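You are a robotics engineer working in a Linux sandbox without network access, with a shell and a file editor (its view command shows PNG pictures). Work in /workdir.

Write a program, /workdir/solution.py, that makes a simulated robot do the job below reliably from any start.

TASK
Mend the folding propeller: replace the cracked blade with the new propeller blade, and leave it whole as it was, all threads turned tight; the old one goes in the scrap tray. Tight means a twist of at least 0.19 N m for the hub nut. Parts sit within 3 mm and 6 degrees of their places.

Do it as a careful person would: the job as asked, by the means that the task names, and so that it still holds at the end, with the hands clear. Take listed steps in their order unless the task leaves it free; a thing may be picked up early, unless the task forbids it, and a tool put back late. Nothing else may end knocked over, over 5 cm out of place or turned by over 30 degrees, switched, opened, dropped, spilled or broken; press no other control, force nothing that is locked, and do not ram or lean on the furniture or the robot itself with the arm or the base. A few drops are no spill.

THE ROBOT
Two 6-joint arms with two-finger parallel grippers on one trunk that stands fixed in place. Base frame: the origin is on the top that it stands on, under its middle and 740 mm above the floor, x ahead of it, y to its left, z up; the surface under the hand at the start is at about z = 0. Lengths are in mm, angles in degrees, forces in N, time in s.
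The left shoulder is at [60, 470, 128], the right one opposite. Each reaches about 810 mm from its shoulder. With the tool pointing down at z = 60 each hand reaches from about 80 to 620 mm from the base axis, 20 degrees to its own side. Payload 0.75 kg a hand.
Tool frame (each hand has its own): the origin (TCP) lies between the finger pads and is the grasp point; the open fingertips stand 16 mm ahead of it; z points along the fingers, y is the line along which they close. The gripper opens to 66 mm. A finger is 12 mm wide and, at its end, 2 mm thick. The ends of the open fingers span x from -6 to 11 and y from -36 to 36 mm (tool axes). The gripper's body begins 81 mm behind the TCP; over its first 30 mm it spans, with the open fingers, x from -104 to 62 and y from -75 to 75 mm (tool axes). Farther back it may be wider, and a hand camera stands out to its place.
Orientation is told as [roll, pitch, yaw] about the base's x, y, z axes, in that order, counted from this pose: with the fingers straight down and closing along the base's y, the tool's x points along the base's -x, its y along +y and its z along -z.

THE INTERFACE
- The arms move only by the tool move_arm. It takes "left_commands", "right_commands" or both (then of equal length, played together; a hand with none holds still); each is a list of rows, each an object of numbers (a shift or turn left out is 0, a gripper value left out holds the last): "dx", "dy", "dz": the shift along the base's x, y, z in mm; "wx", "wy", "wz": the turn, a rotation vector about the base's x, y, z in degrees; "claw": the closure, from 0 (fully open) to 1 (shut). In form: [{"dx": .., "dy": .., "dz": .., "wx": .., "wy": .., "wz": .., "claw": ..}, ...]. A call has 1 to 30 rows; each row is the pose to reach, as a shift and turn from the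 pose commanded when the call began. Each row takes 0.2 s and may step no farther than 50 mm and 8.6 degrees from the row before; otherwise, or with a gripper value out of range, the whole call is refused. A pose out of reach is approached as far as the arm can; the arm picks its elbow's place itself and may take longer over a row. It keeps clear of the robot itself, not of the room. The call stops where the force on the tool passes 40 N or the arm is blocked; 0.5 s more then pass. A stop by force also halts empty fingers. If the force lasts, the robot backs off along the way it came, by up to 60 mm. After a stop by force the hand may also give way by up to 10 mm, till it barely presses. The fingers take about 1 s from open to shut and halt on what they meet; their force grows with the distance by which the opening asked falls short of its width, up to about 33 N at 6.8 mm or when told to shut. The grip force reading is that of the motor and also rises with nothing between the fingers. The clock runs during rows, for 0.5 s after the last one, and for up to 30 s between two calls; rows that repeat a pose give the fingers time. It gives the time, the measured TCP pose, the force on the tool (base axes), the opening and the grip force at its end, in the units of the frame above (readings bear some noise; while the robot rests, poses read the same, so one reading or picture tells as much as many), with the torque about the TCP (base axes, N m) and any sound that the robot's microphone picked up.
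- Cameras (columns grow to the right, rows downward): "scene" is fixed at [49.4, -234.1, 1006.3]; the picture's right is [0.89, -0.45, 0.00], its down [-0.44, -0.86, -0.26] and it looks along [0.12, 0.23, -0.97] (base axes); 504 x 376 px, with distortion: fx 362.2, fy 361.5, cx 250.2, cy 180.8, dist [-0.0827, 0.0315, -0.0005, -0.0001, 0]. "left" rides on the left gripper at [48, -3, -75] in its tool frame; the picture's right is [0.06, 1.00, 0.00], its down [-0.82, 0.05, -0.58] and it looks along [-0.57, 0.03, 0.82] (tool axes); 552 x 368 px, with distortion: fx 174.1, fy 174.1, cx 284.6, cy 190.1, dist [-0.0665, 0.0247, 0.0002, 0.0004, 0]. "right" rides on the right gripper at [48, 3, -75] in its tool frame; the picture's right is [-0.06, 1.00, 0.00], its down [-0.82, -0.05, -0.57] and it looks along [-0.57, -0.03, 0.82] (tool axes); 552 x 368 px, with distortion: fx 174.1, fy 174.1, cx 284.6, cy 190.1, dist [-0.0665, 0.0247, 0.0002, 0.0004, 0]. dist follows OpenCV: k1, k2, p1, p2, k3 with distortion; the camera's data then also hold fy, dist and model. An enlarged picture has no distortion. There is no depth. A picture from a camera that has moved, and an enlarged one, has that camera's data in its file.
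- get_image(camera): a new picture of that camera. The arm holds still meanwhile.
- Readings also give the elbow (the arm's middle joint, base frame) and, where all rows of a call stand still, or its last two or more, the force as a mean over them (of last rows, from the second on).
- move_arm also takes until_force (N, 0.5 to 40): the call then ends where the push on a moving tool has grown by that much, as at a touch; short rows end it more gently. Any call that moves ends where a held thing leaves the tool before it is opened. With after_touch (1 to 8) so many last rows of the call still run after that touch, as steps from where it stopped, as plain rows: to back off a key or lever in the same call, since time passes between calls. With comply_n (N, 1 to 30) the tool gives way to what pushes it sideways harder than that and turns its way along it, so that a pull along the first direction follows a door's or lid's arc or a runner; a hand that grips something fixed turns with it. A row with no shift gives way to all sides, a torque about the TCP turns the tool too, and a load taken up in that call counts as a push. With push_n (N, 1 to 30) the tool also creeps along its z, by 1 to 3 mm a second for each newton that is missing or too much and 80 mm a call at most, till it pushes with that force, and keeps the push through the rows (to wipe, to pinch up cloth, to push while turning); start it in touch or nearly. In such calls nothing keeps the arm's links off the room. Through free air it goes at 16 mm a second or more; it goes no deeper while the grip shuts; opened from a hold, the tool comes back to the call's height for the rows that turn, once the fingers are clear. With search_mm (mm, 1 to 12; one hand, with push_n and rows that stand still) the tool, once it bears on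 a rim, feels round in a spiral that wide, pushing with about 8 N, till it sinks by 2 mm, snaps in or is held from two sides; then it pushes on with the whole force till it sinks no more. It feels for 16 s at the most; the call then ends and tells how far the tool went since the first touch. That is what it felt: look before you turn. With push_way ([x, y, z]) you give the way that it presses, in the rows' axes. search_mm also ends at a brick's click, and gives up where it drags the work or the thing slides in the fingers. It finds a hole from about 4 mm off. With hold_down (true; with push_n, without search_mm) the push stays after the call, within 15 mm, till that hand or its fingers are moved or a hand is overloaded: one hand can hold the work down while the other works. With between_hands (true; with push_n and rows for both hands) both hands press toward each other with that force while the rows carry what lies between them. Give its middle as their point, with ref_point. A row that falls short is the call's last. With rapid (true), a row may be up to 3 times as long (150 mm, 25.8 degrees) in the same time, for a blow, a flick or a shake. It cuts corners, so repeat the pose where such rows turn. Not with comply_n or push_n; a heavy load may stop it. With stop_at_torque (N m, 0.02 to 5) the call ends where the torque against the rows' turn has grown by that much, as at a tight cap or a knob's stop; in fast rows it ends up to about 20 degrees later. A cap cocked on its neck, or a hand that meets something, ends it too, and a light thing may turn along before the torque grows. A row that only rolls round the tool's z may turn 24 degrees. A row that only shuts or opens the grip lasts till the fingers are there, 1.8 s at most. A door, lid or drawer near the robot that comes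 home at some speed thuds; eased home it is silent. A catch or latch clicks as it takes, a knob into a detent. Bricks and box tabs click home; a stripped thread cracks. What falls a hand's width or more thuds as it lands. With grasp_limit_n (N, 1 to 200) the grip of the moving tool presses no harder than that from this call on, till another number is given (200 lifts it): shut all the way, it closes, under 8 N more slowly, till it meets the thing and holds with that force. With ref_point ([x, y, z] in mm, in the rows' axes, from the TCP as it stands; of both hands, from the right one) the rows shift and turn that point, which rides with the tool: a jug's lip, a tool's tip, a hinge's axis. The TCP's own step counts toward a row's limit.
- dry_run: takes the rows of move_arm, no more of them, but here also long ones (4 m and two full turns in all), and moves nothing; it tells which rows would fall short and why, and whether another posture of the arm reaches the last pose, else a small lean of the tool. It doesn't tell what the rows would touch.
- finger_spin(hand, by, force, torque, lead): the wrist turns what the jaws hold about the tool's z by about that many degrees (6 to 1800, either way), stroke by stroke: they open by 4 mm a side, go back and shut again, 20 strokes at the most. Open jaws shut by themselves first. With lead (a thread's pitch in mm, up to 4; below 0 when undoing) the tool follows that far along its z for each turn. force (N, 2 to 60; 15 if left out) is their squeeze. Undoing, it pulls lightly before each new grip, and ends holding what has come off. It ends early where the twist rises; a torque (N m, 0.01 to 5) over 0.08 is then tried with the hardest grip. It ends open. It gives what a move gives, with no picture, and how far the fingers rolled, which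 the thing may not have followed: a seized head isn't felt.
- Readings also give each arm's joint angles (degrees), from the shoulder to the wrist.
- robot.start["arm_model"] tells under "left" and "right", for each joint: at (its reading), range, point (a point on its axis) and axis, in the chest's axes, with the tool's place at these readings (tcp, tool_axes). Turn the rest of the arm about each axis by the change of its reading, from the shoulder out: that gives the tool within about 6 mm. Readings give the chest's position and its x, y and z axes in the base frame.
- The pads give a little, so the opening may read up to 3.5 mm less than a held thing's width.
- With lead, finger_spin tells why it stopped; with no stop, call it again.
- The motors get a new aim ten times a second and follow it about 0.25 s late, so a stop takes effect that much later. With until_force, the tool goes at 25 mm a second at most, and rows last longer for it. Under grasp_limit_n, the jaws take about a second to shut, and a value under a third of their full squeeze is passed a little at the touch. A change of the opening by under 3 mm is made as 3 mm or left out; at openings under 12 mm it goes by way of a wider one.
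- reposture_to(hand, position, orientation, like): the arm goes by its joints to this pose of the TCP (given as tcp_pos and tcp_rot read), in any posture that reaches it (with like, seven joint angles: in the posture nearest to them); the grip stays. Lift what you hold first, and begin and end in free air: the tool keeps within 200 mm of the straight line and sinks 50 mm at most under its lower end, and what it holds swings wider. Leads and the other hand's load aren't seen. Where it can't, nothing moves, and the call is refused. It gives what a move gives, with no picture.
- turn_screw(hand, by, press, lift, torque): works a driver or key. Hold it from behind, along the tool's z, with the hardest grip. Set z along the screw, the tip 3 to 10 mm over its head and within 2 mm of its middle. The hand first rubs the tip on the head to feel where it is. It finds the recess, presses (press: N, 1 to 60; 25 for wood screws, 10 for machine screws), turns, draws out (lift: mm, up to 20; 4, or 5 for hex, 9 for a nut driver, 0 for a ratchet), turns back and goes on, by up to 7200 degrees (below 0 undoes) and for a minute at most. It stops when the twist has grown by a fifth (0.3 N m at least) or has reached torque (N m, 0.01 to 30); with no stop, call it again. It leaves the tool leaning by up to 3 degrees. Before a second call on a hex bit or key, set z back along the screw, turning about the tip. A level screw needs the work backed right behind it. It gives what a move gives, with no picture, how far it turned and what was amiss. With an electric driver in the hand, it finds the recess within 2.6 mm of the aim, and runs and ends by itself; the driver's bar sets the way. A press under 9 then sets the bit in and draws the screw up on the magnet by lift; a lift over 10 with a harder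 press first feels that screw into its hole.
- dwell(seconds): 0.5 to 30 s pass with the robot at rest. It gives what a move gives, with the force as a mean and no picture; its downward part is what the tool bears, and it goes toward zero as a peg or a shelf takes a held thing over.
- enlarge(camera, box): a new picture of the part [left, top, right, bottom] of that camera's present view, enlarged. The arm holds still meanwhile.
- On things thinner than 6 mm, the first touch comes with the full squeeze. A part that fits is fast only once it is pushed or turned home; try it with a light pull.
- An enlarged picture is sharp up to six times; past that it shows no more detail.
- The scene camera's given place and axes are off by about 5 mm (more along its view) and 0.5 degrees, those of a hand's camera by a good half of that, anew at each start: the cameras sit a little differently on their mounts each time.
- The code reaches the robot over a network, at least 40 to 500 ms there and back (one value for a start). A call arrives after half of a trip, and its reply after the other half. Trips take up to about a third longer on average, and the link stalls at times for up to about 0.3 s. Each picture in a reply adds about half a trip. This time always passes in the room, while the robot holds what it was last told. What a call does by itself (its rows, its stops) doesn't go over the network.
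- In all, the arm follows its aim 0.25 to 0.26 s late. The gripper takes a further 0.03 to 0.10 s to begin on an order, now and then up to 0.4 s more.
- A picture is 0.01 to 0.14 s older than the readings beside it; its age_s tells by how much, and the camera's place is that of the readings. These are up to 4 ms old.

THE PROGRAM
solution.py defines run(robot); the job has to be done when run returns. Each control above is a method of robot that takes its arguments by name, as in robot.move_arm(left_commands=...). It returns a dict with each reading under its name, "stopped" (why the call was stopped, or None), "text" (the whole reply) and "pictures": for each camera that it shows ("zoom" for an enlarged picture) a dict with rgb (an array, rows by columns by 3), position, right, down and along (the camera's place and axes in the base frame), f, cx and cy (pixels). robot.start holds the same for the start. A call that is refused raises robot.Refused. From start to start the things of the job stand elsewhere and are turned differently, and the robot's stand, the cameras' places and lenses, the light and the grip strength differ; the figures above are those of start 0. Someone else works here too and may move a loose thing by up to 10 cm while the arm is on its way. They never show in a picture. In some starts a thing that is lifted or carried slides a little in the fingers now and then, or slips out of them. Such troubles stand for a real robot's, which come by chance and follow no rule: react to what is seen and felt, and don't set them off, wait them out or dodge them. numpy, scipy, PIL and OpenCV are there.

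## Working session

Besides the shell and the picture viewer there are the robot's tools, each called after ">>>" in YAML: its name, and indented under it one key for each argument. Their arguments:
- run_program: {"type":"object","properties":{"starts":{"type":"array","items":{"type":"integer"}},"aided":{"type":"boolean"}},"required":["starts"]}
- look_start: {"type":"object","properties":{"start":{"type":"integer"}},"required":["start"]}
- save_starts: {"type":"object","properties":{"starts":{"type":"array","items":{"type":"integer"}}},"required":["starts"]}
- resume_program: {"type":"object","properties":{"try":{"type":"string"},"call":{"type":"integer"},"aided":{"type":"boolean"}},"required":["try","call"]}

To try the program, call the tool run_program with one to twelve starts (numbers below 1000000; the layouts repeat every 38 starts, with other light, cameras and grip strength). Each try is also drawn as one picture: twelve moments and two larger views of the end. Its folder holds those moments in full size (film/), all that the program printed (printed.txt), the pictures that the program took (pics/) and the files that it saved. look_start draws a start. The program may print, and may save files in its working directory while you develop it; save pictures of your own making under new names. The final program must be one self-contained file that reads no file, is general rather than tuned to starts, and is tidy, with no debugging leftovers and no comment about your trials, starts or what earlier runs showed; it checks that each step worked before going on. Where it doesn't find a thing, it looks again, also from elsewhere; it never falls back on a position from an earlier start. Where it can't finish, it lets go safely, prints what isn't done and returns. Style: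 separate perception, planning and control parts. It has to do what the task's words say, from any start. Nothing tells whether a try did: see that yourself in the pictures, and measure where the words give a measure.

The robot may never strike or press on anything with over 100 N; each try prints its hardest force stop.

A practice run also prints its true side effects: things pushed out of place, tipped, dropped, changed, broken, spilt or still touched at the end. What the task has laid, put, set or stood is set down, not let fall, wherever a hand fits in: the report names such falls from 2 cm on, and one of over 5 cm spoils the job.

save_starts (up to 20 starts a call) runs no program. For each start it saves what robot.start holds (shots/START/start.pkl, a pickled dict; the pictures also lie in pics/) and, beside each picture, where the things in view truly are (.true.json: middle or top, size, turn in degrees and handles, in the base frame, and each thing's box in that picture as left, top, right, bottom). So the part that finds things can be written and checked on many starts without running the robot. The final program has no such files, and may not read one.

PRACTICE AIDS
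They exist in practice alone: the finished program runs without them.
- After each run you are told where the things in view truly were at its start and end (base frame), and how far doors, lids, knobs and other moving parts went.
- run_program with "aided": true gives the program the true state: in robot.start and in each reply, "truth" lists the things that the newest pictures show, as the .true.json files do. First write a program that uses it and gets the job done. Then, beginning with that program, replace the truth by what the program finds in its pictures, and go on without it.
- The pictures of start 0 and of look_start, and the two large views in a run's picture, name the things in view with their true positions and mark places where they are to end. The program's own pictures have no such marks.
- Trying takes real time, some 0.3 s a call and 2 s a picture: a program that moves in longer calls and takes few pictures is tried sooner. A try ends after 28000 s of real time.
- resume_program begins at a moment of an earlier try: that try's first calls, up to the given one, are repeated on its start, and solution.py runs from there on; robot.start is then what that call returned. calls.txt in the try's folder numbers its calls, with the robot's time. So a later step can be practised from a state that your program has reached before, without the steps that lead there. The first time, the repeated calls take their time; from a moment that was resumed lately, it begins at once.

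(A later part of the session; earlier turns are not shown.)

```bash
cd /workdir; cat dev/p2*.py dev/p3*.py
```

```text
# ============================================================================
# Perception: the shapes of the things. The stand's origin is on the table under
# the shaft, its y along the blades; a part's origin is under its middle (a
# blade's under its hole), with x along the part.
# ============================================================================

PIN_OFFSET, PIN_TOP, SHAFT_TOP = 26.0, 60.0, 86.0
BLADE_SEAT, BAR_SEAT, NUT_SEAT = 45.0, 53.0, 62.0
THREAD_START, THREAD_PITCH = 69.1, 1.25
REST_HEIGHT, TRAY_FLOOR, TRAY_RIM = 24.0, 4.0, 28.0
BLADE_MIDDLE, BLADE_LENGTH, ROOT_MIDDLE = 77.0, 164.0, 4 * Z

BLADE_SECTIONS = [(12, 8.4, 8), (20, 8.7, 8), (28, 10.9, 6), (38, 14.2, 3), (50, 16.8, 1.4), (62, 18.2, 1.2),
                  (74, 18.9, 1), (86, 17.9, 1), (100, 16.8, 1), (115, 14.6, 1), (130, 12.6, 1), (142, 10.1, 0.8),
                  (152, 7.7, 0.6), (159, 4.8, 0.5), (163.5, 1.4, 0.5)]
WING_BODY = np.array([[(x, -half, 0), (x, half, 0), (x, half, top), (x, -half, top)]
                      for x, half, top in BLADE_SECTIONS])
ROOT_BODY = lathe([(10.45, 0), (10.45, 8)])
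BAR_BODY = slab(73.6, 24, (0, 9), 6.0)
NUT_BODY = lathe([(13, 0), (13, 14.5)])
SPINNER_BODY = lathe([(17.97, 0), (17.97, 25.5), (17.3, 29.4), (15.4, 33.4), (13.1, 37), (11, 40), (8, 42.5), (1, 46)])
TRAY_BODY = slab(230, 100, (0, TRAY_RIM), 6.0)
TRAY_WALLS = [wall * side for wall in (slab(230, 4, [TRAY_RIM]) + 48 * Y, slab(4, 100, [TRAY_RIM]) + 113 * X)
              for side in (1, (-1, -1, 1))]
STAND_BODY = slab(80, 390, (0, 55))
STAND_BLOCKS = [slab(80, 300, [7]), ring(31, BLADE_SEAT), ring(4, SHAFT_TOP)]
STAND_BLOCKS += [block * side for block in (slab(48, 20, [BLADE_SEAT]) + 131 * Y, ring(3, PIN_TOP) + PIN_OFFSET * Y)
                 for side in (1, (1, -1, 1))]
BLADE_FOOTPRINT = np.vstack([WING_BODY[:, 0], WING_BODY[::-1, 1], ring(10.45, 0, count=12)[2:11]])

ANYTHING = "table pale wood red dark blue orange"


def other_than(material):
    return ANYTHING.replace(material, "")


WING = [Loft(WING_BODY, "orange", other_than("orange"), 2.0)]
BLADE = WING + [Solid(ROOT_BODY, "orange", other_than("orange"), 0.6, keep=lambda p: p[:, 0] < 6)]
INVERTED_BLADE = [contour.at(pose(2 * ROOT_MIDDLE, turn(180 * X))) for contour in BLADE]
BAR = [Solid(BAR_BODY, "blue", other_than("blue"), 1.0)]
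KNURL = np.array([ring(12.15 if k % 2 else 13.05, 14.1, count=48)[k % 48] for k in range(48, -1, -1)])
NUT = [Contour(KNURL, "pale", other_than("pale"), 0.62),
       Solid(ring(4.25, 14.5), other_than("pale"), "pale", 0.7)]
NUT_FROM_SIDE = [Solid(lathe([(12.8, 4), (12.8, 14.5)]), "pale", other_than("pale"), 0.7),
                 Solid(lathe([(7.8, 0), (7.8, 4)]), "pale", other_than("pale"), 0.7, keep=lambda p: p[:, 2] < 3.5)]
SPINNER = [Solid(SPINNER_BODY, "pale", other_than("pale"), 1.0)]
TRAY = [Solid(TRAY_BODY, "red", "table pale", 3.0)]

PLATE = [Solid(slab(79.7, 300, [6.6]), "pale", "table", 3.0)]
MOTOR = [Solid(lathe([(30.8, 28), (30.8, 36)]), "dark", "pale table", 1.5, keep=lambda p: abs(p[:, 0]) > 17)]
MOTOR += [Solid(carry(flat_pose((0, 0, 39), angle), slab(10, 6, [0]) + 21 * X), "orange", "dark", 1.2,
                keep=lambda p: abs(p[:, 0]) > 16) for angle in (15, 45, 135, 165, 195, 225, 315, 345)]

BLADE_SEATS = [flat_pose((0, side * PIN_OFFSET, BLADE_SEAT), side * 90) for side in (1, -1)]
STAND = PLATE + MOTOR + [WING[0].at(seat, 0.25) for seat in BLADE_SEATS]

# A finger's silhouette, in the tool's frame with the jaws shut.
FINGER_EDGE = np.array([(11.8, 13.65, -4), (9.0, 1.4, 16), (9.0, 0, 16), (-1.2, 0, 16), (-8.45, 2.0, -4)])


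def finger_edges(opening):
    edge = FINGER_EDGE + opening / 2 * Y
    return edge[::-1], edge * (1, -1, 1)


class Part:
    """A loose part: how it looks, how it is gripped, and where it was last known to be.

    bodies are convex and together cover it; it is found by its footprint at the height 'sight'. It looks the
    same after a turn by 'period' (0: any turn). It goes onto a pin or shaft that ends at the height 'tip'; its
    hole meets that end with its underside at the height 'mouth'. 'toppled' is how it lies on its side."""

    def __init__(self, name, material, shape, bodies, footprint, sight, period, width, grip,
                 tip=SHAFT_TOP, recess=0.0, toppled=None):
        self.name, self.material, self.shape, self.bodies = name, material, shape, bodies
        self.footprint, self.sight, self.period, self.toppled = footprint, sight, period, toppled
        self.width, self.grip, self.tip, self.mouth = width, np.array(grip, float), tip, tip - recess
        self.points, self.is_blade = np.vstack(bodies), shape is BLADE
        self.seat = self.pose = None
        self.mounted = self.lost = self.fallen = False

    @property
    def inverted(self):
        return self.shape is INVERTED_BLADE

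    def on_side(self, place):
        return tilt_of(place) > 50

    def fit(self, views, guess, spread, reach):
        """Fits the part's shape to the views. A round part keeps the guess's turn about its axis."""
        if self.period:
            return fit(views, self.shape, guess, spread, reach)
        if self.shape is not NUT:
            best = fit(views, self.shape, guess, spread, reach)
        elif unit(carry(inverse(guess), views[0].camera[:3, 3]))[2] < 0.5:
            best = fit(views, NUT_FROM_SIDE, guess, spread, reach)
        else:
            best = max((fit(views, NUT, guess @ flat_pose((0, 0, 0), twist), [*spread[:5], 4], reach)
                        for twist in (0, 5, 10)), key=lambda found: found.count)
        return best._replace(pose=best.pose @ flat_pose((0, 0, 0), -yaw_of(inverse(guess) @ best.pose)))


def blade(name):
    bodies = [ROOT_BODY, WING_BODY[:3].reshape(-1, 3), WING_BODY[2:].reshape(-1, 3)]
    return Part(name, "orange", BLADE, bodies, BLADE_FOOTPRINT, 3, 360, 18.0, (20.5, 0, 17.5), PIN_TOP)


def hub_parts():
    return (Part("clamp bar", "blue", BAR, [BAR_BODY], slab(74, 24, [0], 6), 8, 180, 24.0, (3, 0, 18),
                 toppled=pose(12 * Z, turn(90 * X)) @ pose(-4.5 * Z)),
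            Part("hub nut", "pale", NUT, [NUT_BODY], ring(12, 0), 14, 0, 25.5, (1, 0, 19.5),
                 toppled=pose(13 * Z, turn(90 * Y)) @ pose(-7.25 * Z)),
            Part("spinner", "pale", SPINNER, [SPINNER_BODY], ring(19, 0), 24, 0, 36.0, (2.5, 0, 26), recess=18,
                 toppled=pose(18.4 * Z, turn(114 * Y)) @ pose(-23 * Z)))


# ============================================================================
# Perception: finding things
# ============================================================================

WORK_AREA = (230.0, 0.0), 480.0


def find_stand(view, middle, radius, yaws):
    """The stand's pose, found by the blades on it and borne out by its own edges; None if it is not seen."""
    footprints = [carry(seat, BLADE_FOOTPRINT) for seat in BLADE_SEATS]
    guesses = search(view, "orange", "pale table blue dark red", footprints, BLADE_SEAT, middle, radius, yaws)
    found = max((fit([view], STAND, on_table(guess), [15, 15, 3, 1, 1, 4], 14) for _, guess in guesses),
                key=lambda found: found.count)
    log('find stand', [round(g[0], 2) for g in guesses], six(found.pose), found.support, found.count)  #DBG
    return on_table(found.pose) if found.count > 240 else None


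def sightings(view, part, middle, radius, allowed, fallen):
    """The fits of a part to a view, near a point. A part that has fallen may lie on anything, and anyhow."""
    levels, ground = [TRAY_FLOOR, REST_HEIGHT] if part.is_blade else [0.0], "table wood red"
    if fallen:
        levels, ground = [TRAY_FLOOR, REST_HEIGHT, BLADE_SEAT] if part.period else [2.0], other_than(part.material)
    yaws, cell = np.arange(0, part.period or 1, 4.0), 2.5 if part.period else 1.5
    guesses = [(score, shifted(place, -part.sight * Z)) for z in levels
               for score, place in search(view, part.material, ground, [part.footprint], z + part.sight,
                                          middle, radius, yaws, cell, allowed)]
    guesses.sort(key=lambda guess: -guess[0])
    log('find', part.name, [round(g[0], 2) for g in guesses])  #DBG
    guesses = [guess for score, guess in guesses[:4] if score > max(0.3, 0.75 * guesses[0][0])]
    if part.is_blade:
        guesses += [guess @ flat_pose((2 * BLADE_MIDDLE, 0, 0), 180) for guess in guesses]
    fits = [part.fit([view], guess, [8, 8, 4, 1, 1, 5], 8) for guess in guesses]
    if fallen and not any(found.support > 0.88 for found in fits):
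        fits += [part.fit([view], guess, [10, 10, 15 if part.period else 3, 10, 15, 6], 12) for guess in guesses]
    if fallen and part.toppled is not None:
        fits += [part.fit([view], on_table(guess) @ flat_pose((0, 0, 0), yaw) @ part.toppled, [8, 8, 2, 2, 2, 20], 8)
                 for guess in guesses for yaw in ([0] if part.period else range(0, 360, 45))]
    for f in fits: f.support > 0.35 and log('   fit', six(f.pose), tilt_of(f.pose), f.support, f.count)  #DBG
    return [found for found in fits if found.support > (0.4 if part.period else 0.62)]


def find_tray(view, middle, radius):
    """The scrap tray's pose, with x along it; None unless a side and an end of it are seen."""
    cell, half, yaws = 4.0, 33, np.arange(0, 180, 3.0)
    maps, points = top_view(view, TRAY_RIM - 4, middle, radius + half * cell, cell)
    evidence = (maps["red"] - maps["table"]).astype(np.float32)
    scores = np.array([cv2.matchTemplate(evidence, inside.astype(np.float32), cv2.TM_CCORR) / inside.sum()
                       for inside in stencils([slab(230, 100, [0])], yaws, half, cell)])
    k, row, column = np.unravel_index(scores.argmax(), scores.shape)
    guess = on_table(flat_pose(points[row + half, column + half], yaws[k]))
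    found = fit([view], TRAY, guess, [10, 10, 2, 1, 1, 4], 14)
    log('tray', scores.max(), six(guess), six(found.pose), found.support, found.count, found.doubt); keep('tray', view, (TRAY, found.pose))  #DBG
    if scores.max() < 0.15 or found.support < 0.4 or found.doubt[:2].max() > 4:
        return None
    return on_table(found.pose)


def blemish(view, place):
    """The share of a blade's outer half that is not plain orange; None if too little of it is in view."""
    spots = np.array([(x, y, 1) for x in np.arange(70, 150, 0.5)
                      for y in np.linspace(-0.7, 0.7, 25) * np.interp(x, *np.array(BLADE_SECTIONS).T[:2])])
    pixels = view.pixels(carry(place, spots))
    rgb = view.lookup(view.image, pixels)
    kinds = colours(rgb)
    seen = view.shows(pixels) & (kinds["dark"] < 0.5)
    if seen.mean() < 0.6:
        return None
    red = chroma(rgb[seen])[0]
    return float(np.mean(red < 0.72 * np.median(red)))


def uprightness(views, place):
    """From the side, a blade's wing is level with its root's underside: above 0 if that is so, below if upside down."""
    upright, flipped = (fit(views, shape, place, [8, 8, 8, 6, 6, 5], 12) for shape in (BLADE, INVERTED_BLADE))
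    log('uprightness', upright.support, upright.count, flipped.support, flipped.count); keep('side', views[-1], (BLADE, upright.pose) if upright.count > flipped.count else (INVERTED_BLADE, flipped.pose)); truth('propeller')  #DBG
    return (upright.count - flipped.count) / max(upright.count, flipped.count, 100)


class Room:
    """A map of the table: where it is bare, and where something tall may stand."""

    CELL = 5.0

    def __init__(self, views, stand, columns):
        layers, points = zip(*[top_view(view, 0, *WORK_AREA, self.CELL) for view in views])
        self.corner, self.columns = points[0][0, 0, :2], columns

        def seen(kinds):
            found = np.max([maps[kind] for maps in layers for kind in kinds.split()], 0) > 0.4
            return cv2.morphologyEx(found.astype(np.uint8), cv2.MORPH_CLOSE, disc(1))

        on_stand = np.all(np.abs(carry(inverse(stand), points[0])[..., :2]) < STAND_BODY.max(0)[:2], -1)
        low = cv2.morphologyEx(seen("table red wood orange") | on_stand, cv2.MORPH_OPEN, disc(3))
        self.bare, self.depth = (cv2.distanceTransform(layer, cv2.DIST_L2, 5) * self.CELL
                                 for layer in (seen("table") & ~on_stand, 1 - low))

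    def cells(self, points):
        return np.round((points[..., :2] - self.corner) / self.CELL).astype(int)

    def lookup(self, layer, points):
        cells = np.clip(self.cells(points), 0, len(layer) - 1)
        return layer[cells[..., 0], cells[..., 1]]

    def space(self, points):
        """How far the table is bare round each point."""
        return self.lookup(self.bare, points)

    def is_low(self, points):
        return self.lookup(self.depth, points) < 10

    def relief(self, bodies):
        """A map of how high these convex bodies reach."""
        layer = np.zeros_like(self.bare)
        for body in sorted(bodies, key=lambda body: body[:, 2].max()):
            cv2.fillConvexPoly(layer, cv2.convexHull(self.cells(body)[:, ::-1].astype(np.int32)), body[:, 2].max())
        return layer

    def clash(self, relief, points):
        """How deep the points reach into the things of a relief."""
        tops = self.lookup(relief, points)
        return float(np.max(np.where(tops > 0, np.maximum(tops - points[..., 2], 0), 0)))

    def into_robot(self, points, wide=False):
        """How deep the points reach into the robot's own columns, or into a wide berth round them."""
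        return max(0.0, *(radius + wide * berth - np.linalg.norm(points[..., :2] - middle[:2], axis=-1).min()
                          for middle, radius, berth in self.columns))

    def intrusion(self, points):
        """How deep the points reach into the robot's own columns, or over things that may be tall."""
        depth = self.lookup(self.depth, points) - 0.25 * points[..., 2]
        return float(max(depth.max(), 2 * self.into_robot(points, wide=True)))


class Bench:
    """What is known of the table and of the things on it."""

    def __init__(self):
        self.stand = self.tray = self.room = None
        self.good, self.cracked, self.new = map(blade, ("good blade", "cracked blade", "new blade"))
        self.bar, self.nut, self.spinner = hub_parts()
        self.parts = self.good, self.cracked, self.new, self.bar, self.nut, self.spinner

    def mount(self, part, height=None):
        """Notes that a part is on its pin or shaft: seated, or else at this height."""
        part.pose = self.stand @ (part.seat if height is None else at_height(part.seat, height))
        part.mounted = True

    def landmarks(self):
        """The stand's shape, with the parts that are on it."""
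        return PLATE + MOTOR + [part.shape[0].at(inverse(self.stand) @ part.pose, 0.25) for part in self.parts
                                if part.mounted and part.period]

    def others(self, part):
        return [other for other in self.parts if other is not part and other.pose is not None]

    def space(self, points, part):
        """How far it is from each point to the nearest thing on the table, this part aside."""
        space = self.room.space(points)
        for other in self.others(part):
            spans = points[:, None, :2] - carry(other.pose, other.footprint)[:, :2]
            space = np.minimum(space, np.linalg.norm(spans, axis=-1).min(1))
        return space

    def relief(self, part):
        """A map of how high the job's things reach, this part aside."""
        things = [(self.stand, STAND_BLOCKS)] + [(other.pose, other.bodies) for other in self.others(part)]
        if self.tray is not None:
            things.append((self.tray, TRAY_WALLS))
        return self.room.relief([carry(place, body) for place, bodies in things for body in bodies])

    def without_its_like(self, view, part):
        for other in self.others(part):
            if other.material == part.material:
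                view = view.without(carry(other.pose, other.points), 4)
        return view

    def find(self, view, part, middle, radius, fallen=False):
        """A part's pose in a view, leaving out the things that it could be mixed up with."""
        view = self.without_its_like(view, part)
        if not fallen:
            view = view.without(carry(self.stand, STAND_BODY), 0)
        elif part.material == "pale":
            view = view.without(carry(self.stand, STAND_BLOCKS[0]), 2)
        fits = sightings(view, part, middle, radius, None if part.is_blade else self.room.is_low, fallen)
        if not fits:
            keep('find', view); truth(part.name.split()[-1])  #DBG
            return None
        relief = self.relief(part)

        def rating(found):
            points = carry(found.pose, part.points)
            flat = part.period and not part.on_side(found.pose)
            underside = carry(found.pose, part.footprint)[:, 2].mean() if flat else points[:, 2].min()
            afloat = fallen and underside > self.room.lookup(relief, points).max() + 6
            return found.support ** 2 * found.count * (0.4 if afloat else 1.0)

        keep('find', view, (part.shape, max(fits, key=rating).pose)); truth(part.name.split()[-1])  #DBG
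        return max(fits, key=rating).pose


def in_tray(tray, place):
    """Whether a blade at this pose lies within the tray's walls."""
    inside = np.abs(carry(inverse(tray) @ place, BLADE_FOOTPRINT)).max(0)
    return bool(np.all(inside < TRAY_BODY.max(0)))
```

```bash
cd /workdir; cat dev/p4*.py
```

```text
# ============================================================================
# Control: the arms
# ============================================================================

JOINT_PLAY = np.array([0.17, 1.1, 0.5, 0.17, 0.3, 0.27])
JOINT_SAG = np.array([0.0, -1.1, -0.4, 0.0, 0.0, 0.0])
JOINT_ERROR = np.array([1.0, 1.5, 1.5, 3.0, 3.0, 3.0])
STRAIGHT_ELBOW, BENT_ELBOW, EASY_BENDS = 13.0, 50.0, (10.0, 80.0, 0.0, 90.0)
FULL_OPENING, BEARING_FORCE = 66.0, 14.0
ROW_KEYS = ("dx", "dy", "dz", "wx", "wy", "wz")
ROW_SHIFT, ROW_TURN, ROW_COUNT = 49.0, 8.5, 30


class Trouble(Exception):
    """A step did not work."""


class Chain:
    """An arm's kinematics, from the robot's own description."""

    def __init__(self, model, chest):
        self.used = [k for k, axis in enumerate(model["axis"]) if norm(axis) > 0.5]
        self.at = np.array(model["at"])[self.used]
        self.low, self.high = np.array(model["range"], float)[self.used].T
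        self.low[2] = STRAIGHT_ELBOW
        self.points = np.array(model["point"])[self.used] + chest
        self.axes = unit(np.array(model["axis"])[self.used])
        axes = Rotation.from_matrix(np.array(model["tool_axes"]).T).as_matrix()
        self.tool = pose(np.array(model["tcp"]) + chest, axes)
        self.shoulder = self.points[1]

    def forward(self, joints):
        """The tool's pose and its change for one degree of each joint."""
        link, points, axes = np.eye(4), [], []
        for point, axis, rotation in zip(self.points, self.axes, turn(self.axes * (joints - self.at)[:, None])):
            points.append(carry(link, point))
            axes.append(link[:3, :3] @ axis)
            link = link @ pose(point - rotation @ point, rotation)
        tool, axes = link @ self.tool, np.array(axes)
        return tool, np.vstack([np.radians(np.cross(axes, tool[:3, 3] - points).T), axes.T])

    def solve(self, goal, joints):
        """The joint angles for a pose, from a nearby posture; None where it is out of reach."""
        for _ in range(40):
            joints = np.clip(joints, self.low, self.high)
            tool, slopes = self.forward(joints)
            miss = gap(goal, tool)
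            if norm(miss) < 0.003:
                return joints
            step = np.linalg.solve(slopes.T @ slopes + 1e-4 * np.eye(6), slopes.T @ miss)
            joints = joints + step / max(1.0, np.abs(step).max() / 15)
        return None

    def reach(self, goal):
        """The joint angles for a pose, wherever the arm is now; None where it is out of reach."""
        swing = wrap(bearing(goal[:3, 3] - self.shoulder) - bearing(self.tool[:3, 3] - self.shoulder))
        twist = wrap(yaw_of(goal) - yaw_of(self.tool) - swing)
        return self.solve(goal, wrap(np.r_[self.at[0] + swing * self.axes[0, 2], EASY_BENDS,
                                           self.at[5] + twist * self.axes[5, 2]]))


class Link:
    """The robot and its newest readings."""

    def __init__(self, robot):
        self.robot, self.readings = robot, robot.start
        self.gains = {camera: camera_gain(picture) for camera, picture in robot.start["pictures"].items()}

    def call(self, name, **arguments):
        try:
            reply = getattr(self.robot, name)(**arguments)
        except self.robot.Refused as refusal:
            raise Trouble(f"{name} was refused: {refusal}") from refusal
        if "left_tcp_pos" in reply:
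            self.readings = reply
        return reply

    def look(self, camera):
        return View(self.call("get_image", camera=camera)["pictures"][camera], self.gains[camera])

    def look_closer(self, camera, wide, points):
        """An enlarged view of the part of a wide view that holds these points."""
        spots = wide.pixels(np.asarray(points, float))
        low, high = spots.min(0), spots.max(0)
        half = wide.size / 2 * np.clip(((high - low) / wide.size).max(), 1 / 6, 0.9)
        middle = np.clip((low + high) / 2, half, wide.size - half)
        box = [int(v) for v in (*(middle - half), *(middle + half))]
        view = View(self.call("enlarge", camera=camera, box=box)["pictures"]["zoom"], self.gains[camera])
        view.camera = wide.camera
        return view


class Arm:
    """Moves one hand by its true pose, allowing for the joints' play and for the errors of their readings."""

    def __init__(self, link, side):
        self.link, self.side = link, side
        self.sign = 1 if side == "left" else -1
        self.chain = Chain(link.readings["arm_model"][side], np.array(link.readings["chest position"]))
        self.sag, self.joint_error, self.tool_error = JOINT_SAG, np.zeros(6), np.zeros(6)
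        self.aim, self.mount, self.balked = None, None, []

    def reading(self, name):
        return self.link.readings[f"{self.side}_{name}"]

    @property
    def read_pose(self):
        rotation = Rotation.from_euler("xyz", self.reading("tcp_rot"), degrees=True).as_matrix()
        return pose(self.reading("tcp_pos"), rotation @ FINGERS_DOWN)

    @property
    def joints(self):
        rough = np.array(self.reading("joint angles"))[self.chain.used]
        fine = self.chain.solve(self.read_pose, rough)
        return rough if fine is None else fine

    @property
    def pose(self):
        return stepped(self.chain.forward(self.joints + self.joint_error)[0], self.tool_error)

    @property
    def opening(self):
        return self.reading("gripper_width")

    def bears(self):
        """Whether the tool presses down on something, harder than the joints' friction accounts for."""
        return self.reading("force")[2] > BEARING_FORCE

    def has_balked_at(self, tool):
        """Whether the robot has kept this arm back from its own body near this pose."""
        return any(norm(gap(tool, other)[:2]) < 40 and norm(gap(tool, other)[3:]) < 30 for other in self.balked)

    def set_true_pose(self, true):
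        """Takes a measured pose of the tool as the truth, and puts the readings' error down to the joints."""
        joints = self.joints
        tool, slopes = self.chain.forward(joints)
        scale = np.array([2.0, 2.0, 2.0, 0.3, 0.3, 0.3])
        slopes = slopes / scale[:, None]
        self.joint_error = np.linalg.solve(slopes.T @ slopes + np.diag(JOINT_ERROR ** -2.0),
                                           slopes.T @ (gap(true, tool) / scale))
        self.tool_error = gap(true, self.chain.forward(joints + self.joint_error)[0])

    def joints_along(self, poses):
        """The joint readings at which the tool is truly at these poses."""
        joints, path = self.joints + self.joint_error, []
        for goal in poses:
            joints = self.chain.solve(stepped(goal, -self.tool_error), joints)
            if joints is None:
                raise Trouble(f"the {self.side} hand cannot reach {np.round(goal[:3, 3])}")
            path.append(joints - self.joint_error)
        return path

    def anchor(self):
        """Commands outright the aim that keeps the hand where it is, so that the aim is known from here on.

        An arm that is stretched nearly straight is bent first, since it could not be steered from there."""
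        joints, posture = self.joints + self.sag, np.array(self.reading("joint angles"))
        if joints[2] < STRAIGHT_ELBOW + 6:
            joints = joints + (BENT_ELBOW - joints[2]) * np.array([0, -0.56, 1, 0, -0.44, 0])
        self.aim, posture[self.chain.used] = self.chain.forward(joints)[0], joints
        angles = Rotation.from_matrix(self.aim[:3, :3] @ FINGERS_DOWN).as_euler("xyz", degrees=True)
        self.link.call("reposture_to", hand=self.side, position=self.aim[:3, 3].tolist(),
                       orientation=angles.tolist(), like=posture.tolist())

    def row(self, aim, opening=None):
        row = dict(zip(ROW_KEYS, map(float, gap(aim, self.aim))))
        return row if opening is None else {**row, "claw": float(1 - min(opening / FULL_OPENING, 1))}

    def send(self, aims, openings=None, **options):
        """Commands these poses, and these openings of the jaws, one a row."""
        rows = [self.row(*step) for step in zip(aims, openings or [None] * len(aims))]
        reply = self.link.call("move_arm", **{f"{self.side}_commands": rows}, **options)
        if "robot's body" in reply["text"]:
            self.balked.append(self.pose)
        if reply["stopped"] or "out of reach" in reply["text"]:
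            self.anchor()
            raise Trouble(f"the {self.side} arm did not get there: {reply['stopped'] or 'out of reach'}")
        self.aim = aims[-1]

    def play(self, path, free=True):
        """Follows a path of joint readings. Each joint's aim leads it by its play, in the way it has to go.

        A free move, one that touches nothing, also shows how far the joints sag under their aims."""
        start = previous = self.joints
        aimed = self.chain.solve(self.aim, start)
        lead, aims = np.zeros(6) if aimed is None else aimed - start - self.sag, []
        for joints in path:
            limit = np.maximum(JOINT_PLAY, np.abs(lead) * (lead * (joints - previous) >= 0))
            lead = np.clip(lead + (joints - previous) * JOINT_PLAY / 0.04, -limit, limit)
            aims.append(self.chain.forward(joints + self.sag + lead)[0])
            previous = joints
        aims = line_through([self.aim, *aims], ROW_SHIFT, ROW_TURN)[1:]
        for piece in np.array_split(aims, int(np.ceil(len(aims) / ROW_COUNT))):
            self.send(piece)
        if free:
            now = self.joints
            lead = lead + previous - now
            slid = (np.abs(now - start) > 0.25) & (np.abs(previous - start) > 0.1) & (lead * (now - start) > 0)
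            limit = JOINT_PLAY * np.where(slid, 1.15, 2.0)
            sag = self.sag + lead - np.clip(lead, -limit, limit)
            if np.abs(sag - JOINT_SAG).max() > 3:
                self.anchor()
                raise Trouble(f"the {self.side} arm is held back")
            self.sag = sag

    def move(self, *goals, pace=25.0, free=True):
        """Goes through the poses in straight lines, at pace mm a row, and eases into the last one."""
        poses = line_through([self.pose, *goals], pace, min(6.0, pace / 2))
        poses.insert(-1, stepped(poses[-1], gap(poses[-2], poses[-1]) / 4))
        self.play(self.joints_along(poses[1:]), free)

    def settle(self, goal, within=0.6, point=(0, 0, 16), angle=0.6, tries=6):
        """Nudges the joints till a point of the tool is where the goal has it. Tells whether it got there."""
        point = pose(point)
        allowed = np.array([within, within, 1.5 * within, angle, angle, angle])
        for attempt in range(tries + 1):
            now = self.pose
            miss = gap(goal @ point, now @ point) / allowed
            if max(norm(miss[:2]), abs(miss[2]), norm(miss[3:5]), abs(miss[5])) < 1:
                return True
            if attempt == tries or (self.bears() and miss[2] < 0.5):
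                return False
            joints = self.joints
            slopes = self.chain.forward(joints + self.joint_error)[1]
            slopes[:3] += np.radians(np.cross(slopes[3:].T, now[:3, :3] @ point[:3, 3]).T)
            self.play([joints + fewest_joints(slopes / allowed[:, None], miss)])

    def touch_down(self, goal):
        """Sinks from just above a pose till the tool bears on something. Gives the pose that it then aims for."""
        for height in np.arange(12, -5, -2.0):
            pressing = shifted(goal, height * Z)
            self.move(pressing, pace=2, free=False)
            st(self, f'press {height}')  #DBG
            if self.bears():
                break
        return pressing

    def slack_aim(self, goal=None):
        """The aim that lies in the middle of the joints' play, with the tool at the goal or where it is."""
        joints = self.joints if goal is None else self.joints_along([goal])[0]
        return self.chain.forward(joints + self.sag)[0]

    def open_to(self, opening):
        self.send([self.aim], [opening])

    def shut(self, force=200):
        self.send([self.aim] * 2, [0.0] * 2, grasp_limit_n=force)

    def look(self):
        view = self.link.look(self.side)
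        if self.mount is None:
            self.mount = inverse(self.read_pose) @ view.camera
        view.camera = self.pose @ self.mount
        return view

    def hide_fingers(self, view):
        for edge in finger_edges(max(self.opening, 0.0)):
            spots = view.pixels(carry(view.camera @ inverse(self.mount), edge))
            far = [spots[k] + 900 * unit(spots[k] - spots[j]) for k, j in ((0, 1), (-1, -2))]
            view.hide(np.vstack([spots, far]), margin=1 + view.focal[0] / 300)

    def fit_fingers(self):
        """Where the fingers seem to be in the hand's own view, which tells how the camera sits on the hand."""
        wide, edges = self.look(), finger_edges(self.opening)
        views = [wide, self.link.look_closer(self.side, wide, carry(self.pose, np.vstack(edges)))]
        views, shape = [view.within(self.pose) for view in views], [Contour(e, "dark", "light", 0.7) for e in edges]
        fits = [fit(views, shape, pose(), [4, 4, 4, 0.3, 0.3, 0.3], 8, start=pose((0, y, z)))
                for y, z in ((0, 0), *product((-4, 4), (-6, 6)))]
        found = max(fits, key=lambda found: found.support); log('mount', gap(found.pose, pose()), found.support, found.count); keep('mount', views[1], (shape, found.pose))  #DBG
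        return max(fits, key=lambda found: found.support)


def fewest_joints(slopes, miss):
    """A joint step that takes most of the miss away and stirs as few joints as it can: each may stick or jump."""
    scatter = np.sum((slopes * np.array([0.07, 0.15, 0.13, 0.07, 0.09, 0.09])) ** 2, 0)
    best_cost, best = np.inf, None
    for choice in range(1, 64):
        used = [k for k in range(6) if choice >> k & 1]
        step = np.zeros(6)
        step[used] = np.linalg.lstsq(slopes[:, used], miss, rcond=None)[0]
        cost = norm(slopes @ step - miss) ** 2 + 0.5 * scatter[used].sum() + 0.02 * norm(step) ** 2
        if cost < best_cost:
            best_cost, best = cost, step
    return best
```

```bash
cd /workdir; cat dev/p5*.py
```

```text
# ============================================================================
# Planning: which hand takes a part and how, by which way, and to where
# ============================================================================

CARRY_HEIGHT, EASY_REACH, MAST_BERTH, MOST_EFFORT = 135.0, 440.0, 190.0, 15.0
PAD, FINGERTIP = np.array([3.5, 0.0, 14.0]), np.array([4.0, 0.0, 16.0])
HAND_OUTLINE = np.array([(x, side * y, -81.0) for side in (1, -1) for x, y in
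                         [(-104, 0), (-98, 35), (-55, 62), (-25, 75), (25, 75), (62, 45), (80, 0)]])
WRIST_OUTLINE = np.vstack([HAND_OUTLINE, ring(45, -230, count=6)])
# Sections of a finger: its z in the tool, its ends in x, and its thickness.
FINGER_SECTIONS = [(16, -1, 9, 2), (6, -5, 10, 8), (-4, -8, 12, 14), (-24, -14, 16, 22), (-50, -20, 20, 32)]
# A round part that is let go at this tilt rocks onto its base.
ROCKING_TILT = 24.0
# A blade that is to be turned over is taken at the first slant, and stood on its tip at the second.
ROOT_SLANT, PAST_UPRIGHT = 20.0, 15.0
# Where a part may be set down, in the stand's frame.
PARKING_XS, PARKING_YS = (*range(-150, -80, 15), *range(90, 220, 15)), range(-240, 241, 20)


def hand_points(opening):
    """Points on the fingers, at this opening, and on the gripper's body."""
    fingers = [(x, side * (opening / 2 + out), z) for z, *ends, thick in FINGER_SECTIONS
               for x in ends for out in (0, thick) for side in (1, -1)]
    return np.vstack([fingers, HAND_OUTLINE])


def joint_strain(joints):
    """How stretched, folded or twisted an arm is: 0 at ease, infinite out of reach."""
    if joints is None:
        return np.inf
    elbow, bend, roll = joints[[2, 4, 5]]
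    return (max(55 - elbow, 0) ** 2 / 100 + max(elbow - 142, 0) ** 2 / 15 + max(25 - bend, 0) ** 2 / 20
            + max(abs(roll) - 120, 0) ** 2 / 200)


def strain(arm, tool):
    return joint_strain(arm.chain.reach(tool)) + 10 * arm.has_balked_at(tool)


def effort(arm, tool):
    """The strain at a pose and above it."""
    return (strain(arm, tool) + strain(arm, at_height(tool, CARRY_HEIGHT))) / 2


def within_reach(arm, tool):
    """The pose itself or, near the end of the arm's reach, that pose with the fingers leaning outward."""
    axis = unit(np.cross(tool[:3, 3] - arm.chain.shoulder, Z))
    for lean in range(0, 31, 3):
        leaning = stepped(tool, np.r_[0, 0, 0, lean * axis])
        joints = arm.chain.reach(leaning)
        if joints is not None and joints[2] > 18:
            return leaning
    return tool


def facing(part, place, yaw):
    """Of the poses in which a part looks the same, the one nearest to this yaw; on its side, the one with y level."""
    if part.on_side(place) and not part.period:
        return pose(place[:3, 3], turn(bearing(place[:3, 2]) * Z) @ turn(tilt_of(place) * Y))
    twist = yaw - yaw_of(place)
    return place @ flat_pose((0, 0, 0), twist - (wrap(twist, part.period) if part.period else 0))


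def grips(part):
    """The tool's poses on a part, each with a price.

    A blade may be taken from either end. Blades, and round parts on the table, may be taken at a slant. A part
    on its side is taken with the tool leaning towards its top, an inverted blade by the middle of its root."""
    if part.on_side(part.pose):
        middle, tilt = min(part.points[:, 2].max() / 2, 14.0) * Z, tilt_of(part.pose)
        half = (tilt - ROCKING_TILT) / 2
        return [(price, pose(middle, turn((lean - tilt) * Y)) @ tool_pose((0, 0, 0), flip) @ pose(3 * Z - PAD))
                for price, lean, flip in ((0, half - 5, 0), (0, half + 5, 180), (60, 0, 0), (60, 0, 180))]
    if part.inverted:
        return [(0, pose(ROOT_MIDDLE, turn(-ROOT_SLANT * Y)) @ tool_pose((1.5, 0, -0.5), flip) @ pose(-PAD))
                for flip in (0, 180)]
    if part.is_blade:
        ways = [(flip / 180 + slant / 5, flip, slant) for flip in (0, 180) for slant in (0, 8, 15)]
    else:
        ways = [(0, 0, 0)] if part.mounted or part.period else [(0, 0, 0), (20, 0, 24), (20, 0, -24)]
    return [(price, tool_pose(part.grip) @ pose(PAD, turn(flip * Z) @ turn(-slant * Y)) @ pose(-PAD))
            for price, flip, slant in ways]


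def clash(bench, relief, tool, opening):
    """How deep the hand would reach into the job's things or into the robot itself."""
    points = carry(tool, hand_points(opening))
    return bench.room.clash(relief, points) + 3 * bench.room.into_robot(points)


def crowding(bench, part, tool):
    """How much room the hand and its open fingers lack round a part on the table."""
    feet = np.array([(0, side * (part.width / 2 + out), 16) for side in (-1, 1) for out in (14, 26)])
    lack = np.maximum(5 - bench.space(carry(tool, feet), part), 0).sum()
    return lack + bench.room.intrusion(carry(tool, HAND_OUTLINE)) / 4


def plan_grip(arms, bench, part, places):
    """The arm and the grip that most easily take a part and, if they can, bring it to one of the places.

    Also gives the part's pose as that grip counts it. Of equally good arms, the first is chosen."""
    options, relief = [], bench.relief(part)
    for rank, arm in enumerate(arms):
        yaw = yaw_of(bench.stand) + arm.home_yaw
        for twist in (0,) if part.mounted or part.is_blade else range(-135, 181, 45):
            start = facing(part, part.pose, yaw + twist)
            for price, grip in grips(part):
                tool = start @ grip
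                price += effort(arm, tool) + (0 if part.is_blade else 3 * rank + abs(twist) / 15)
                if not part.mounted:
                    price += crowding(bench, part, tool) + 3 * clash(bench, relief, tool, part.width + 20)
                price += min([MOST_EFFORT] + [effort(arm, facing(part, place, yaw) @ grip) for place in places])
                options.append((price, arm, grip, start))
    price, arm, grip, start = min(options, key=lambda option: option[0])
    log('grip', part.name, arm.side, six(grip), six(start), price)  #DBG
    if np.isinf(price):
        raise Trouble(f"no hand can reach the {part.name}")
    return arm, grip, start


def plan_route(arm, room, start, goal, load):
    """The price and the waypoints of the clearest level way between two poses; load is in the tool's frame."""
    first, last = arm.chain.reach(start), arm.chain.reach(goal)
    if first is None or last is None:
        return np.inf, [goal]
    midway = arm.chain.forward((first + last) / 2)[0][:3, :3]
    if max(norm(gap(goal, start)[3:]), abs(last[5] - first[5])) < 120:
        midway = stepped(start, gap(goal, start) / 2)[:3, :3]
    a, b = start[:3, 3], goal[:3, 3]
    outline, options = np.vstack([HAND_OUTLINE, load]), []
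    for corner in ((a + b) / 2, np.r_[a[0], b[1:]], np.r_[b[0], a[1], b[2]]):
        for route in ([pose(corner, midway), goal],
                      [pose(a, midway), pose(a, goal[:3, :3]), pose(corner, goal[:3, :3]), goal],
                      [pose(corner, start[:3, :3]), pose(b, start[:3, :3]), pose(b, midway), goal]):
            line = line_through([start, *route], 20, 8)
            price = len(line) / 10 + room.intrusion(np.vstack([carry(tool, outline) for tool in line]))
            options.append((price + max(strain(arm, tool) for tool in [*line[::4], *route]), route))
    return min(options, key=lambda option: option[0])


def poking(arm, bench, relief, point):
    """The price and the pose of the tool with the tips of its shut fingers at this point."""
    yaw = yaw_of(bench.stand) + arm.home_yaw
    tools = [(abs(twist) / 45, tool_pose(point, yaw + twist) @ pose(-FINGERTIP)) for twist in range(-135, 181, 45)]
    options = [(price + 3 * clash(bench, relief, tool, 0) + effort(arm, tool), tool) for price, tool in tools]
    return min(options, key=lambda option: option[0])


def plan_drag(arm, bench, part):
    """The tool's pose with its shut fingers on a flat part, and the shift that draws the part out into the open."""
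    relief, ends = bench.relief(part), (45, 130) if part.is_blade else (-13, 13)
    pokes = [poking(arm, bench, relief, carry(part.pose, (x, 0, part.sight))) for x in np.linspace(*ends, 4)]
    tool = min(pokes, key=lambda poke: 3 * poke[0] - abs((inverse(bench.stand) @ poke[1])[0, 3]))[1]
    outline = carry(part.pose, part.footprint)

    def price(shift):
        blocked = sum(bench.room.lookup(relief, outline + step).mean() + bench.room.intrusion(outline + step) / 2
                      + clash(bench, relief, shifted(tool, step), 0) for step in np.linspace(shift / 5, shift, 5))
        hindered = min(clash(bench, relief, shifted(part.pose, shift) @ grip, part.width + 20)
                       for _, grip in grips(part))
        space = np.minimum(bench.space(outline + shift, part), 35).mean()
        return blocked + 3 * min(hindered, 8) + strain(arm, shifted(tool, shift)) + norm(shift) / 10 - space

    shift = min([*ring(60, 0, count=16), *ring(110, 0, count=16)], key=price)
    log('drag', six(tool), shift)  #DBG
    return tool, shift


def plan_topple(arm, bench, part):
    """The tool's pose with its shut fingers beside a flat part that stands on edge, and the shift that fells it."""
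    relief, middle = bench.relief(part), carry(part.pose, part.points.mean(0))
    across = unit(part.pose[:3, 2] * (1, 1, 0))
    pushes = [(poking(arm, bench, relief, middle - 22 * way + 6 * Z)[1], 36 * way) for way in (across, -across)]

    def price(push):
        tool, shift = push
        hindrance = clash(bench, relief, tool, 0) + clash(bench, relief, shifted(tool, shift), 0)
        return 3 * hindrance - min(bench.space((middle + shift)[None], part)[0], 35)

    log('topple', six(min(pushes, key=price)[0]), min(pushes, key=price)[1])  #DBG
    return min(pushes, key=price)


def plan_side_views(arm, bench, part):
    """The tool's poses from which its camera sees a loose blade's sides, the best one first."""
    relief, target = bench.relief(part), carry(part.pose, 50 * X)
    tools = [within_reach(arm, tool_pose((*target[:2], CARRY_HEIGHT), yaw_of(part.pose) + side) @ pose(back * X))
             for side in (90, -90) for back in (100, 70)]

    def price(tool):
        hidden = bench.room.clash(relief, np.linspace(target, (tool @ arm.mount)[:3, 3], 40)[2:])
        return strain(arm, tool) + hidden + bench.room.intrusion(carry(tool, HAND_OUTLINE))

    return sorted((tool for tool in tools if price(tool) < np.inf), key=price)


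def turnover(grip):
    """The tool's way that turns a blade over its tip, which stays at the origin; the root ends on the x axis."""
    def root(angle, rise=0.0):
        return turn(angle * Y) @ Z * BLADE_LENGTH + ROOT_MIDDLE + rise * Z

    grip = pose(-ROOT_MIDDLE) @ grip
    swing = [pose(root(PAST_UPRIGHT, 20), turn(angle * Y)) for angle in np.linspace(0, 90 + PAST_UPRIGHT, 8)]
    descent = [pose(root(angle), turn(lean * Y))
               for angle, lean in np.linspace((PAST_UPRIGHT, 90 + PAST_UPRIGHT), (90, ROOT_SLANT), 8)]
    return [place @ grip for place in swing], [place @ grip for place in descent]


def plan_turnover(arm, bench):
    """The tool's swing and descent that turn its load over on the bare table, and the pose in which it then lies."""
    part, relief = arm.load, bench.relief(arm.load)
    swing, descent = turnover(inverse(arm.held))
    spine, spots = np.outer(np.linspace(-10, BLADE_LENGTH, 9), X), []
    for x, y, yaw in product(PARKING_XS[::2], PARKING_YS[::2], range(0, 360, 30)):
        middle = bench.stand @ flat_pose((x, y, 0), yaw)
        tip = middle @ pose(-BLADE_MIDDLE * X)
        space = bench.space(carry(tip, spine), part).min()
        if space > 25:
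            spots.append((norm(gap(middle, arm.pose)[:2]) / 40 + max(55 - space, 0) / 4, tip))
    best, best_price = None, 100.0
    for price, tip in sorted(spots, key=lambda spot: spot[0]):
        joints = arm.chain.reach(tip @ swing[0])
        for tool in (tip @ tool for tool in swing + descent):
            if joints is None or price > best_price:
                break
            joints = arm.chain.solve(tool, joints)
            room = clash(bench, relief, tool, part.width) + bench.room.intrusion(carry(tool, WRIST_OUTLINE))
            price += (joint_strain(joints) + room) / 4
        if joints is not None and price < best_price:
            best, best_price = tip, price
    if best is None:
        raise Trouble(f"there is no room to turn the {part.name} over")
    log('turnover', six(best), best_price, len(spots))  #DBG
    return [best @ tool for tool in swing], [best @ tool for tool in descent], best @ flat_pose(BLADE_LENGTH * X, 180)


def resting_poses(arm):
    """The poses about a point on the table in which an arm can leave its load.

    A part that it took lying on its side is brought so near upright that it rocks onto its base, or else is laid
    down again another way round."""
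    part, slant = arm.load, 180 - tilt_of(arm.held)
    if part.period or slant < 30:
        return [flat_pose((0, 0, 0), yaw_of(tool_pose((0, 0, 0), arm.home_yaw) @ arm.held))]
    if slant > tilt_of(part.toppled) - 15:
        outward = bearing(arm.pose[:3, 3] - arm.chain.shoulder)
        return [flat_pose((0, 0, 0), outward + yaw) @ part.toppled for yaw in (135, 180, 225)]
    tipped = pose(part.width / 2 * np.sin(np.radians(ROCKING_TILT)) * Z, turn(ROCKING_TILT * Y))
    return [flat_pose((0, 0, 0), yaw) @ tipped for yaw in range(0, 360, 45)]


def plan_parking(arm, taker, bench):
    """A pose for an arm's load on the bare table: near the stand, clear of the rest, and easy for the taker."""
    part, grip, relief = arm.load, inverse(arm.held), bench.relief(arm.load)
    spine = np.outer(np.linspace(*np.sort(part.points[:, 0])[[0, -1]] + (13, -13), 7), X)
    parked = [other.pose[:2, 3] for other in bench.others(part) if not other.mounted]
    options = []
    for x, y, resting in product(PARKING_XS, PARKING_YS, resting_poses(arm)):
        place = bench.stand @ shifted(resting, (x, y, 0))
        space = bench.space(carry(place, spine), part).min()
        if space > 35 and all(norm(place[:2, 3] - other) > 78 for other in parked):
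            swept = np.vstack([carry(tool, HAND_OUTLINE) for tool in line_through([arm.pose, place @ grip], 20, 8)])
            stretch = max(norm(gap(place, pose(taker.chain.shoulder))[:2]) - EASY_REACH, 0)
            cramp = max(48 - space, 0) / 2 + max(MAST_BERTH - norm(place[:2, 3]), 0) / 5
            price = np.hypot(x, y) / 20 + cramp + stretch / 10 + bench.room.intrusion(swept)
            options.append((price + 3 * clash(bench, relief, place @ grip, part.width + 16), place))
    options = [(price + effort(arm, place @ grip), place) for price, place in options]
    price, place = min(options, key=lambda option: option[0], default=(np.inf, None))
    if np.isinf(price):
        raise Trouble(f"there is no room to put the {part.name} down")
    log('parking', part.name, six(inverse(bench.stand) @ place), six(place)[:2], price)  #DBG
    return place


def tray_places(tray):
    """The two poses in which a blade lies along the middle of the tray."""
    return [tray @ flat_pose(TRAY_FLOOR * Z, yaw) @ pose(-BLADE_MIDDLE * X) for yaw in (0, 180)]
```

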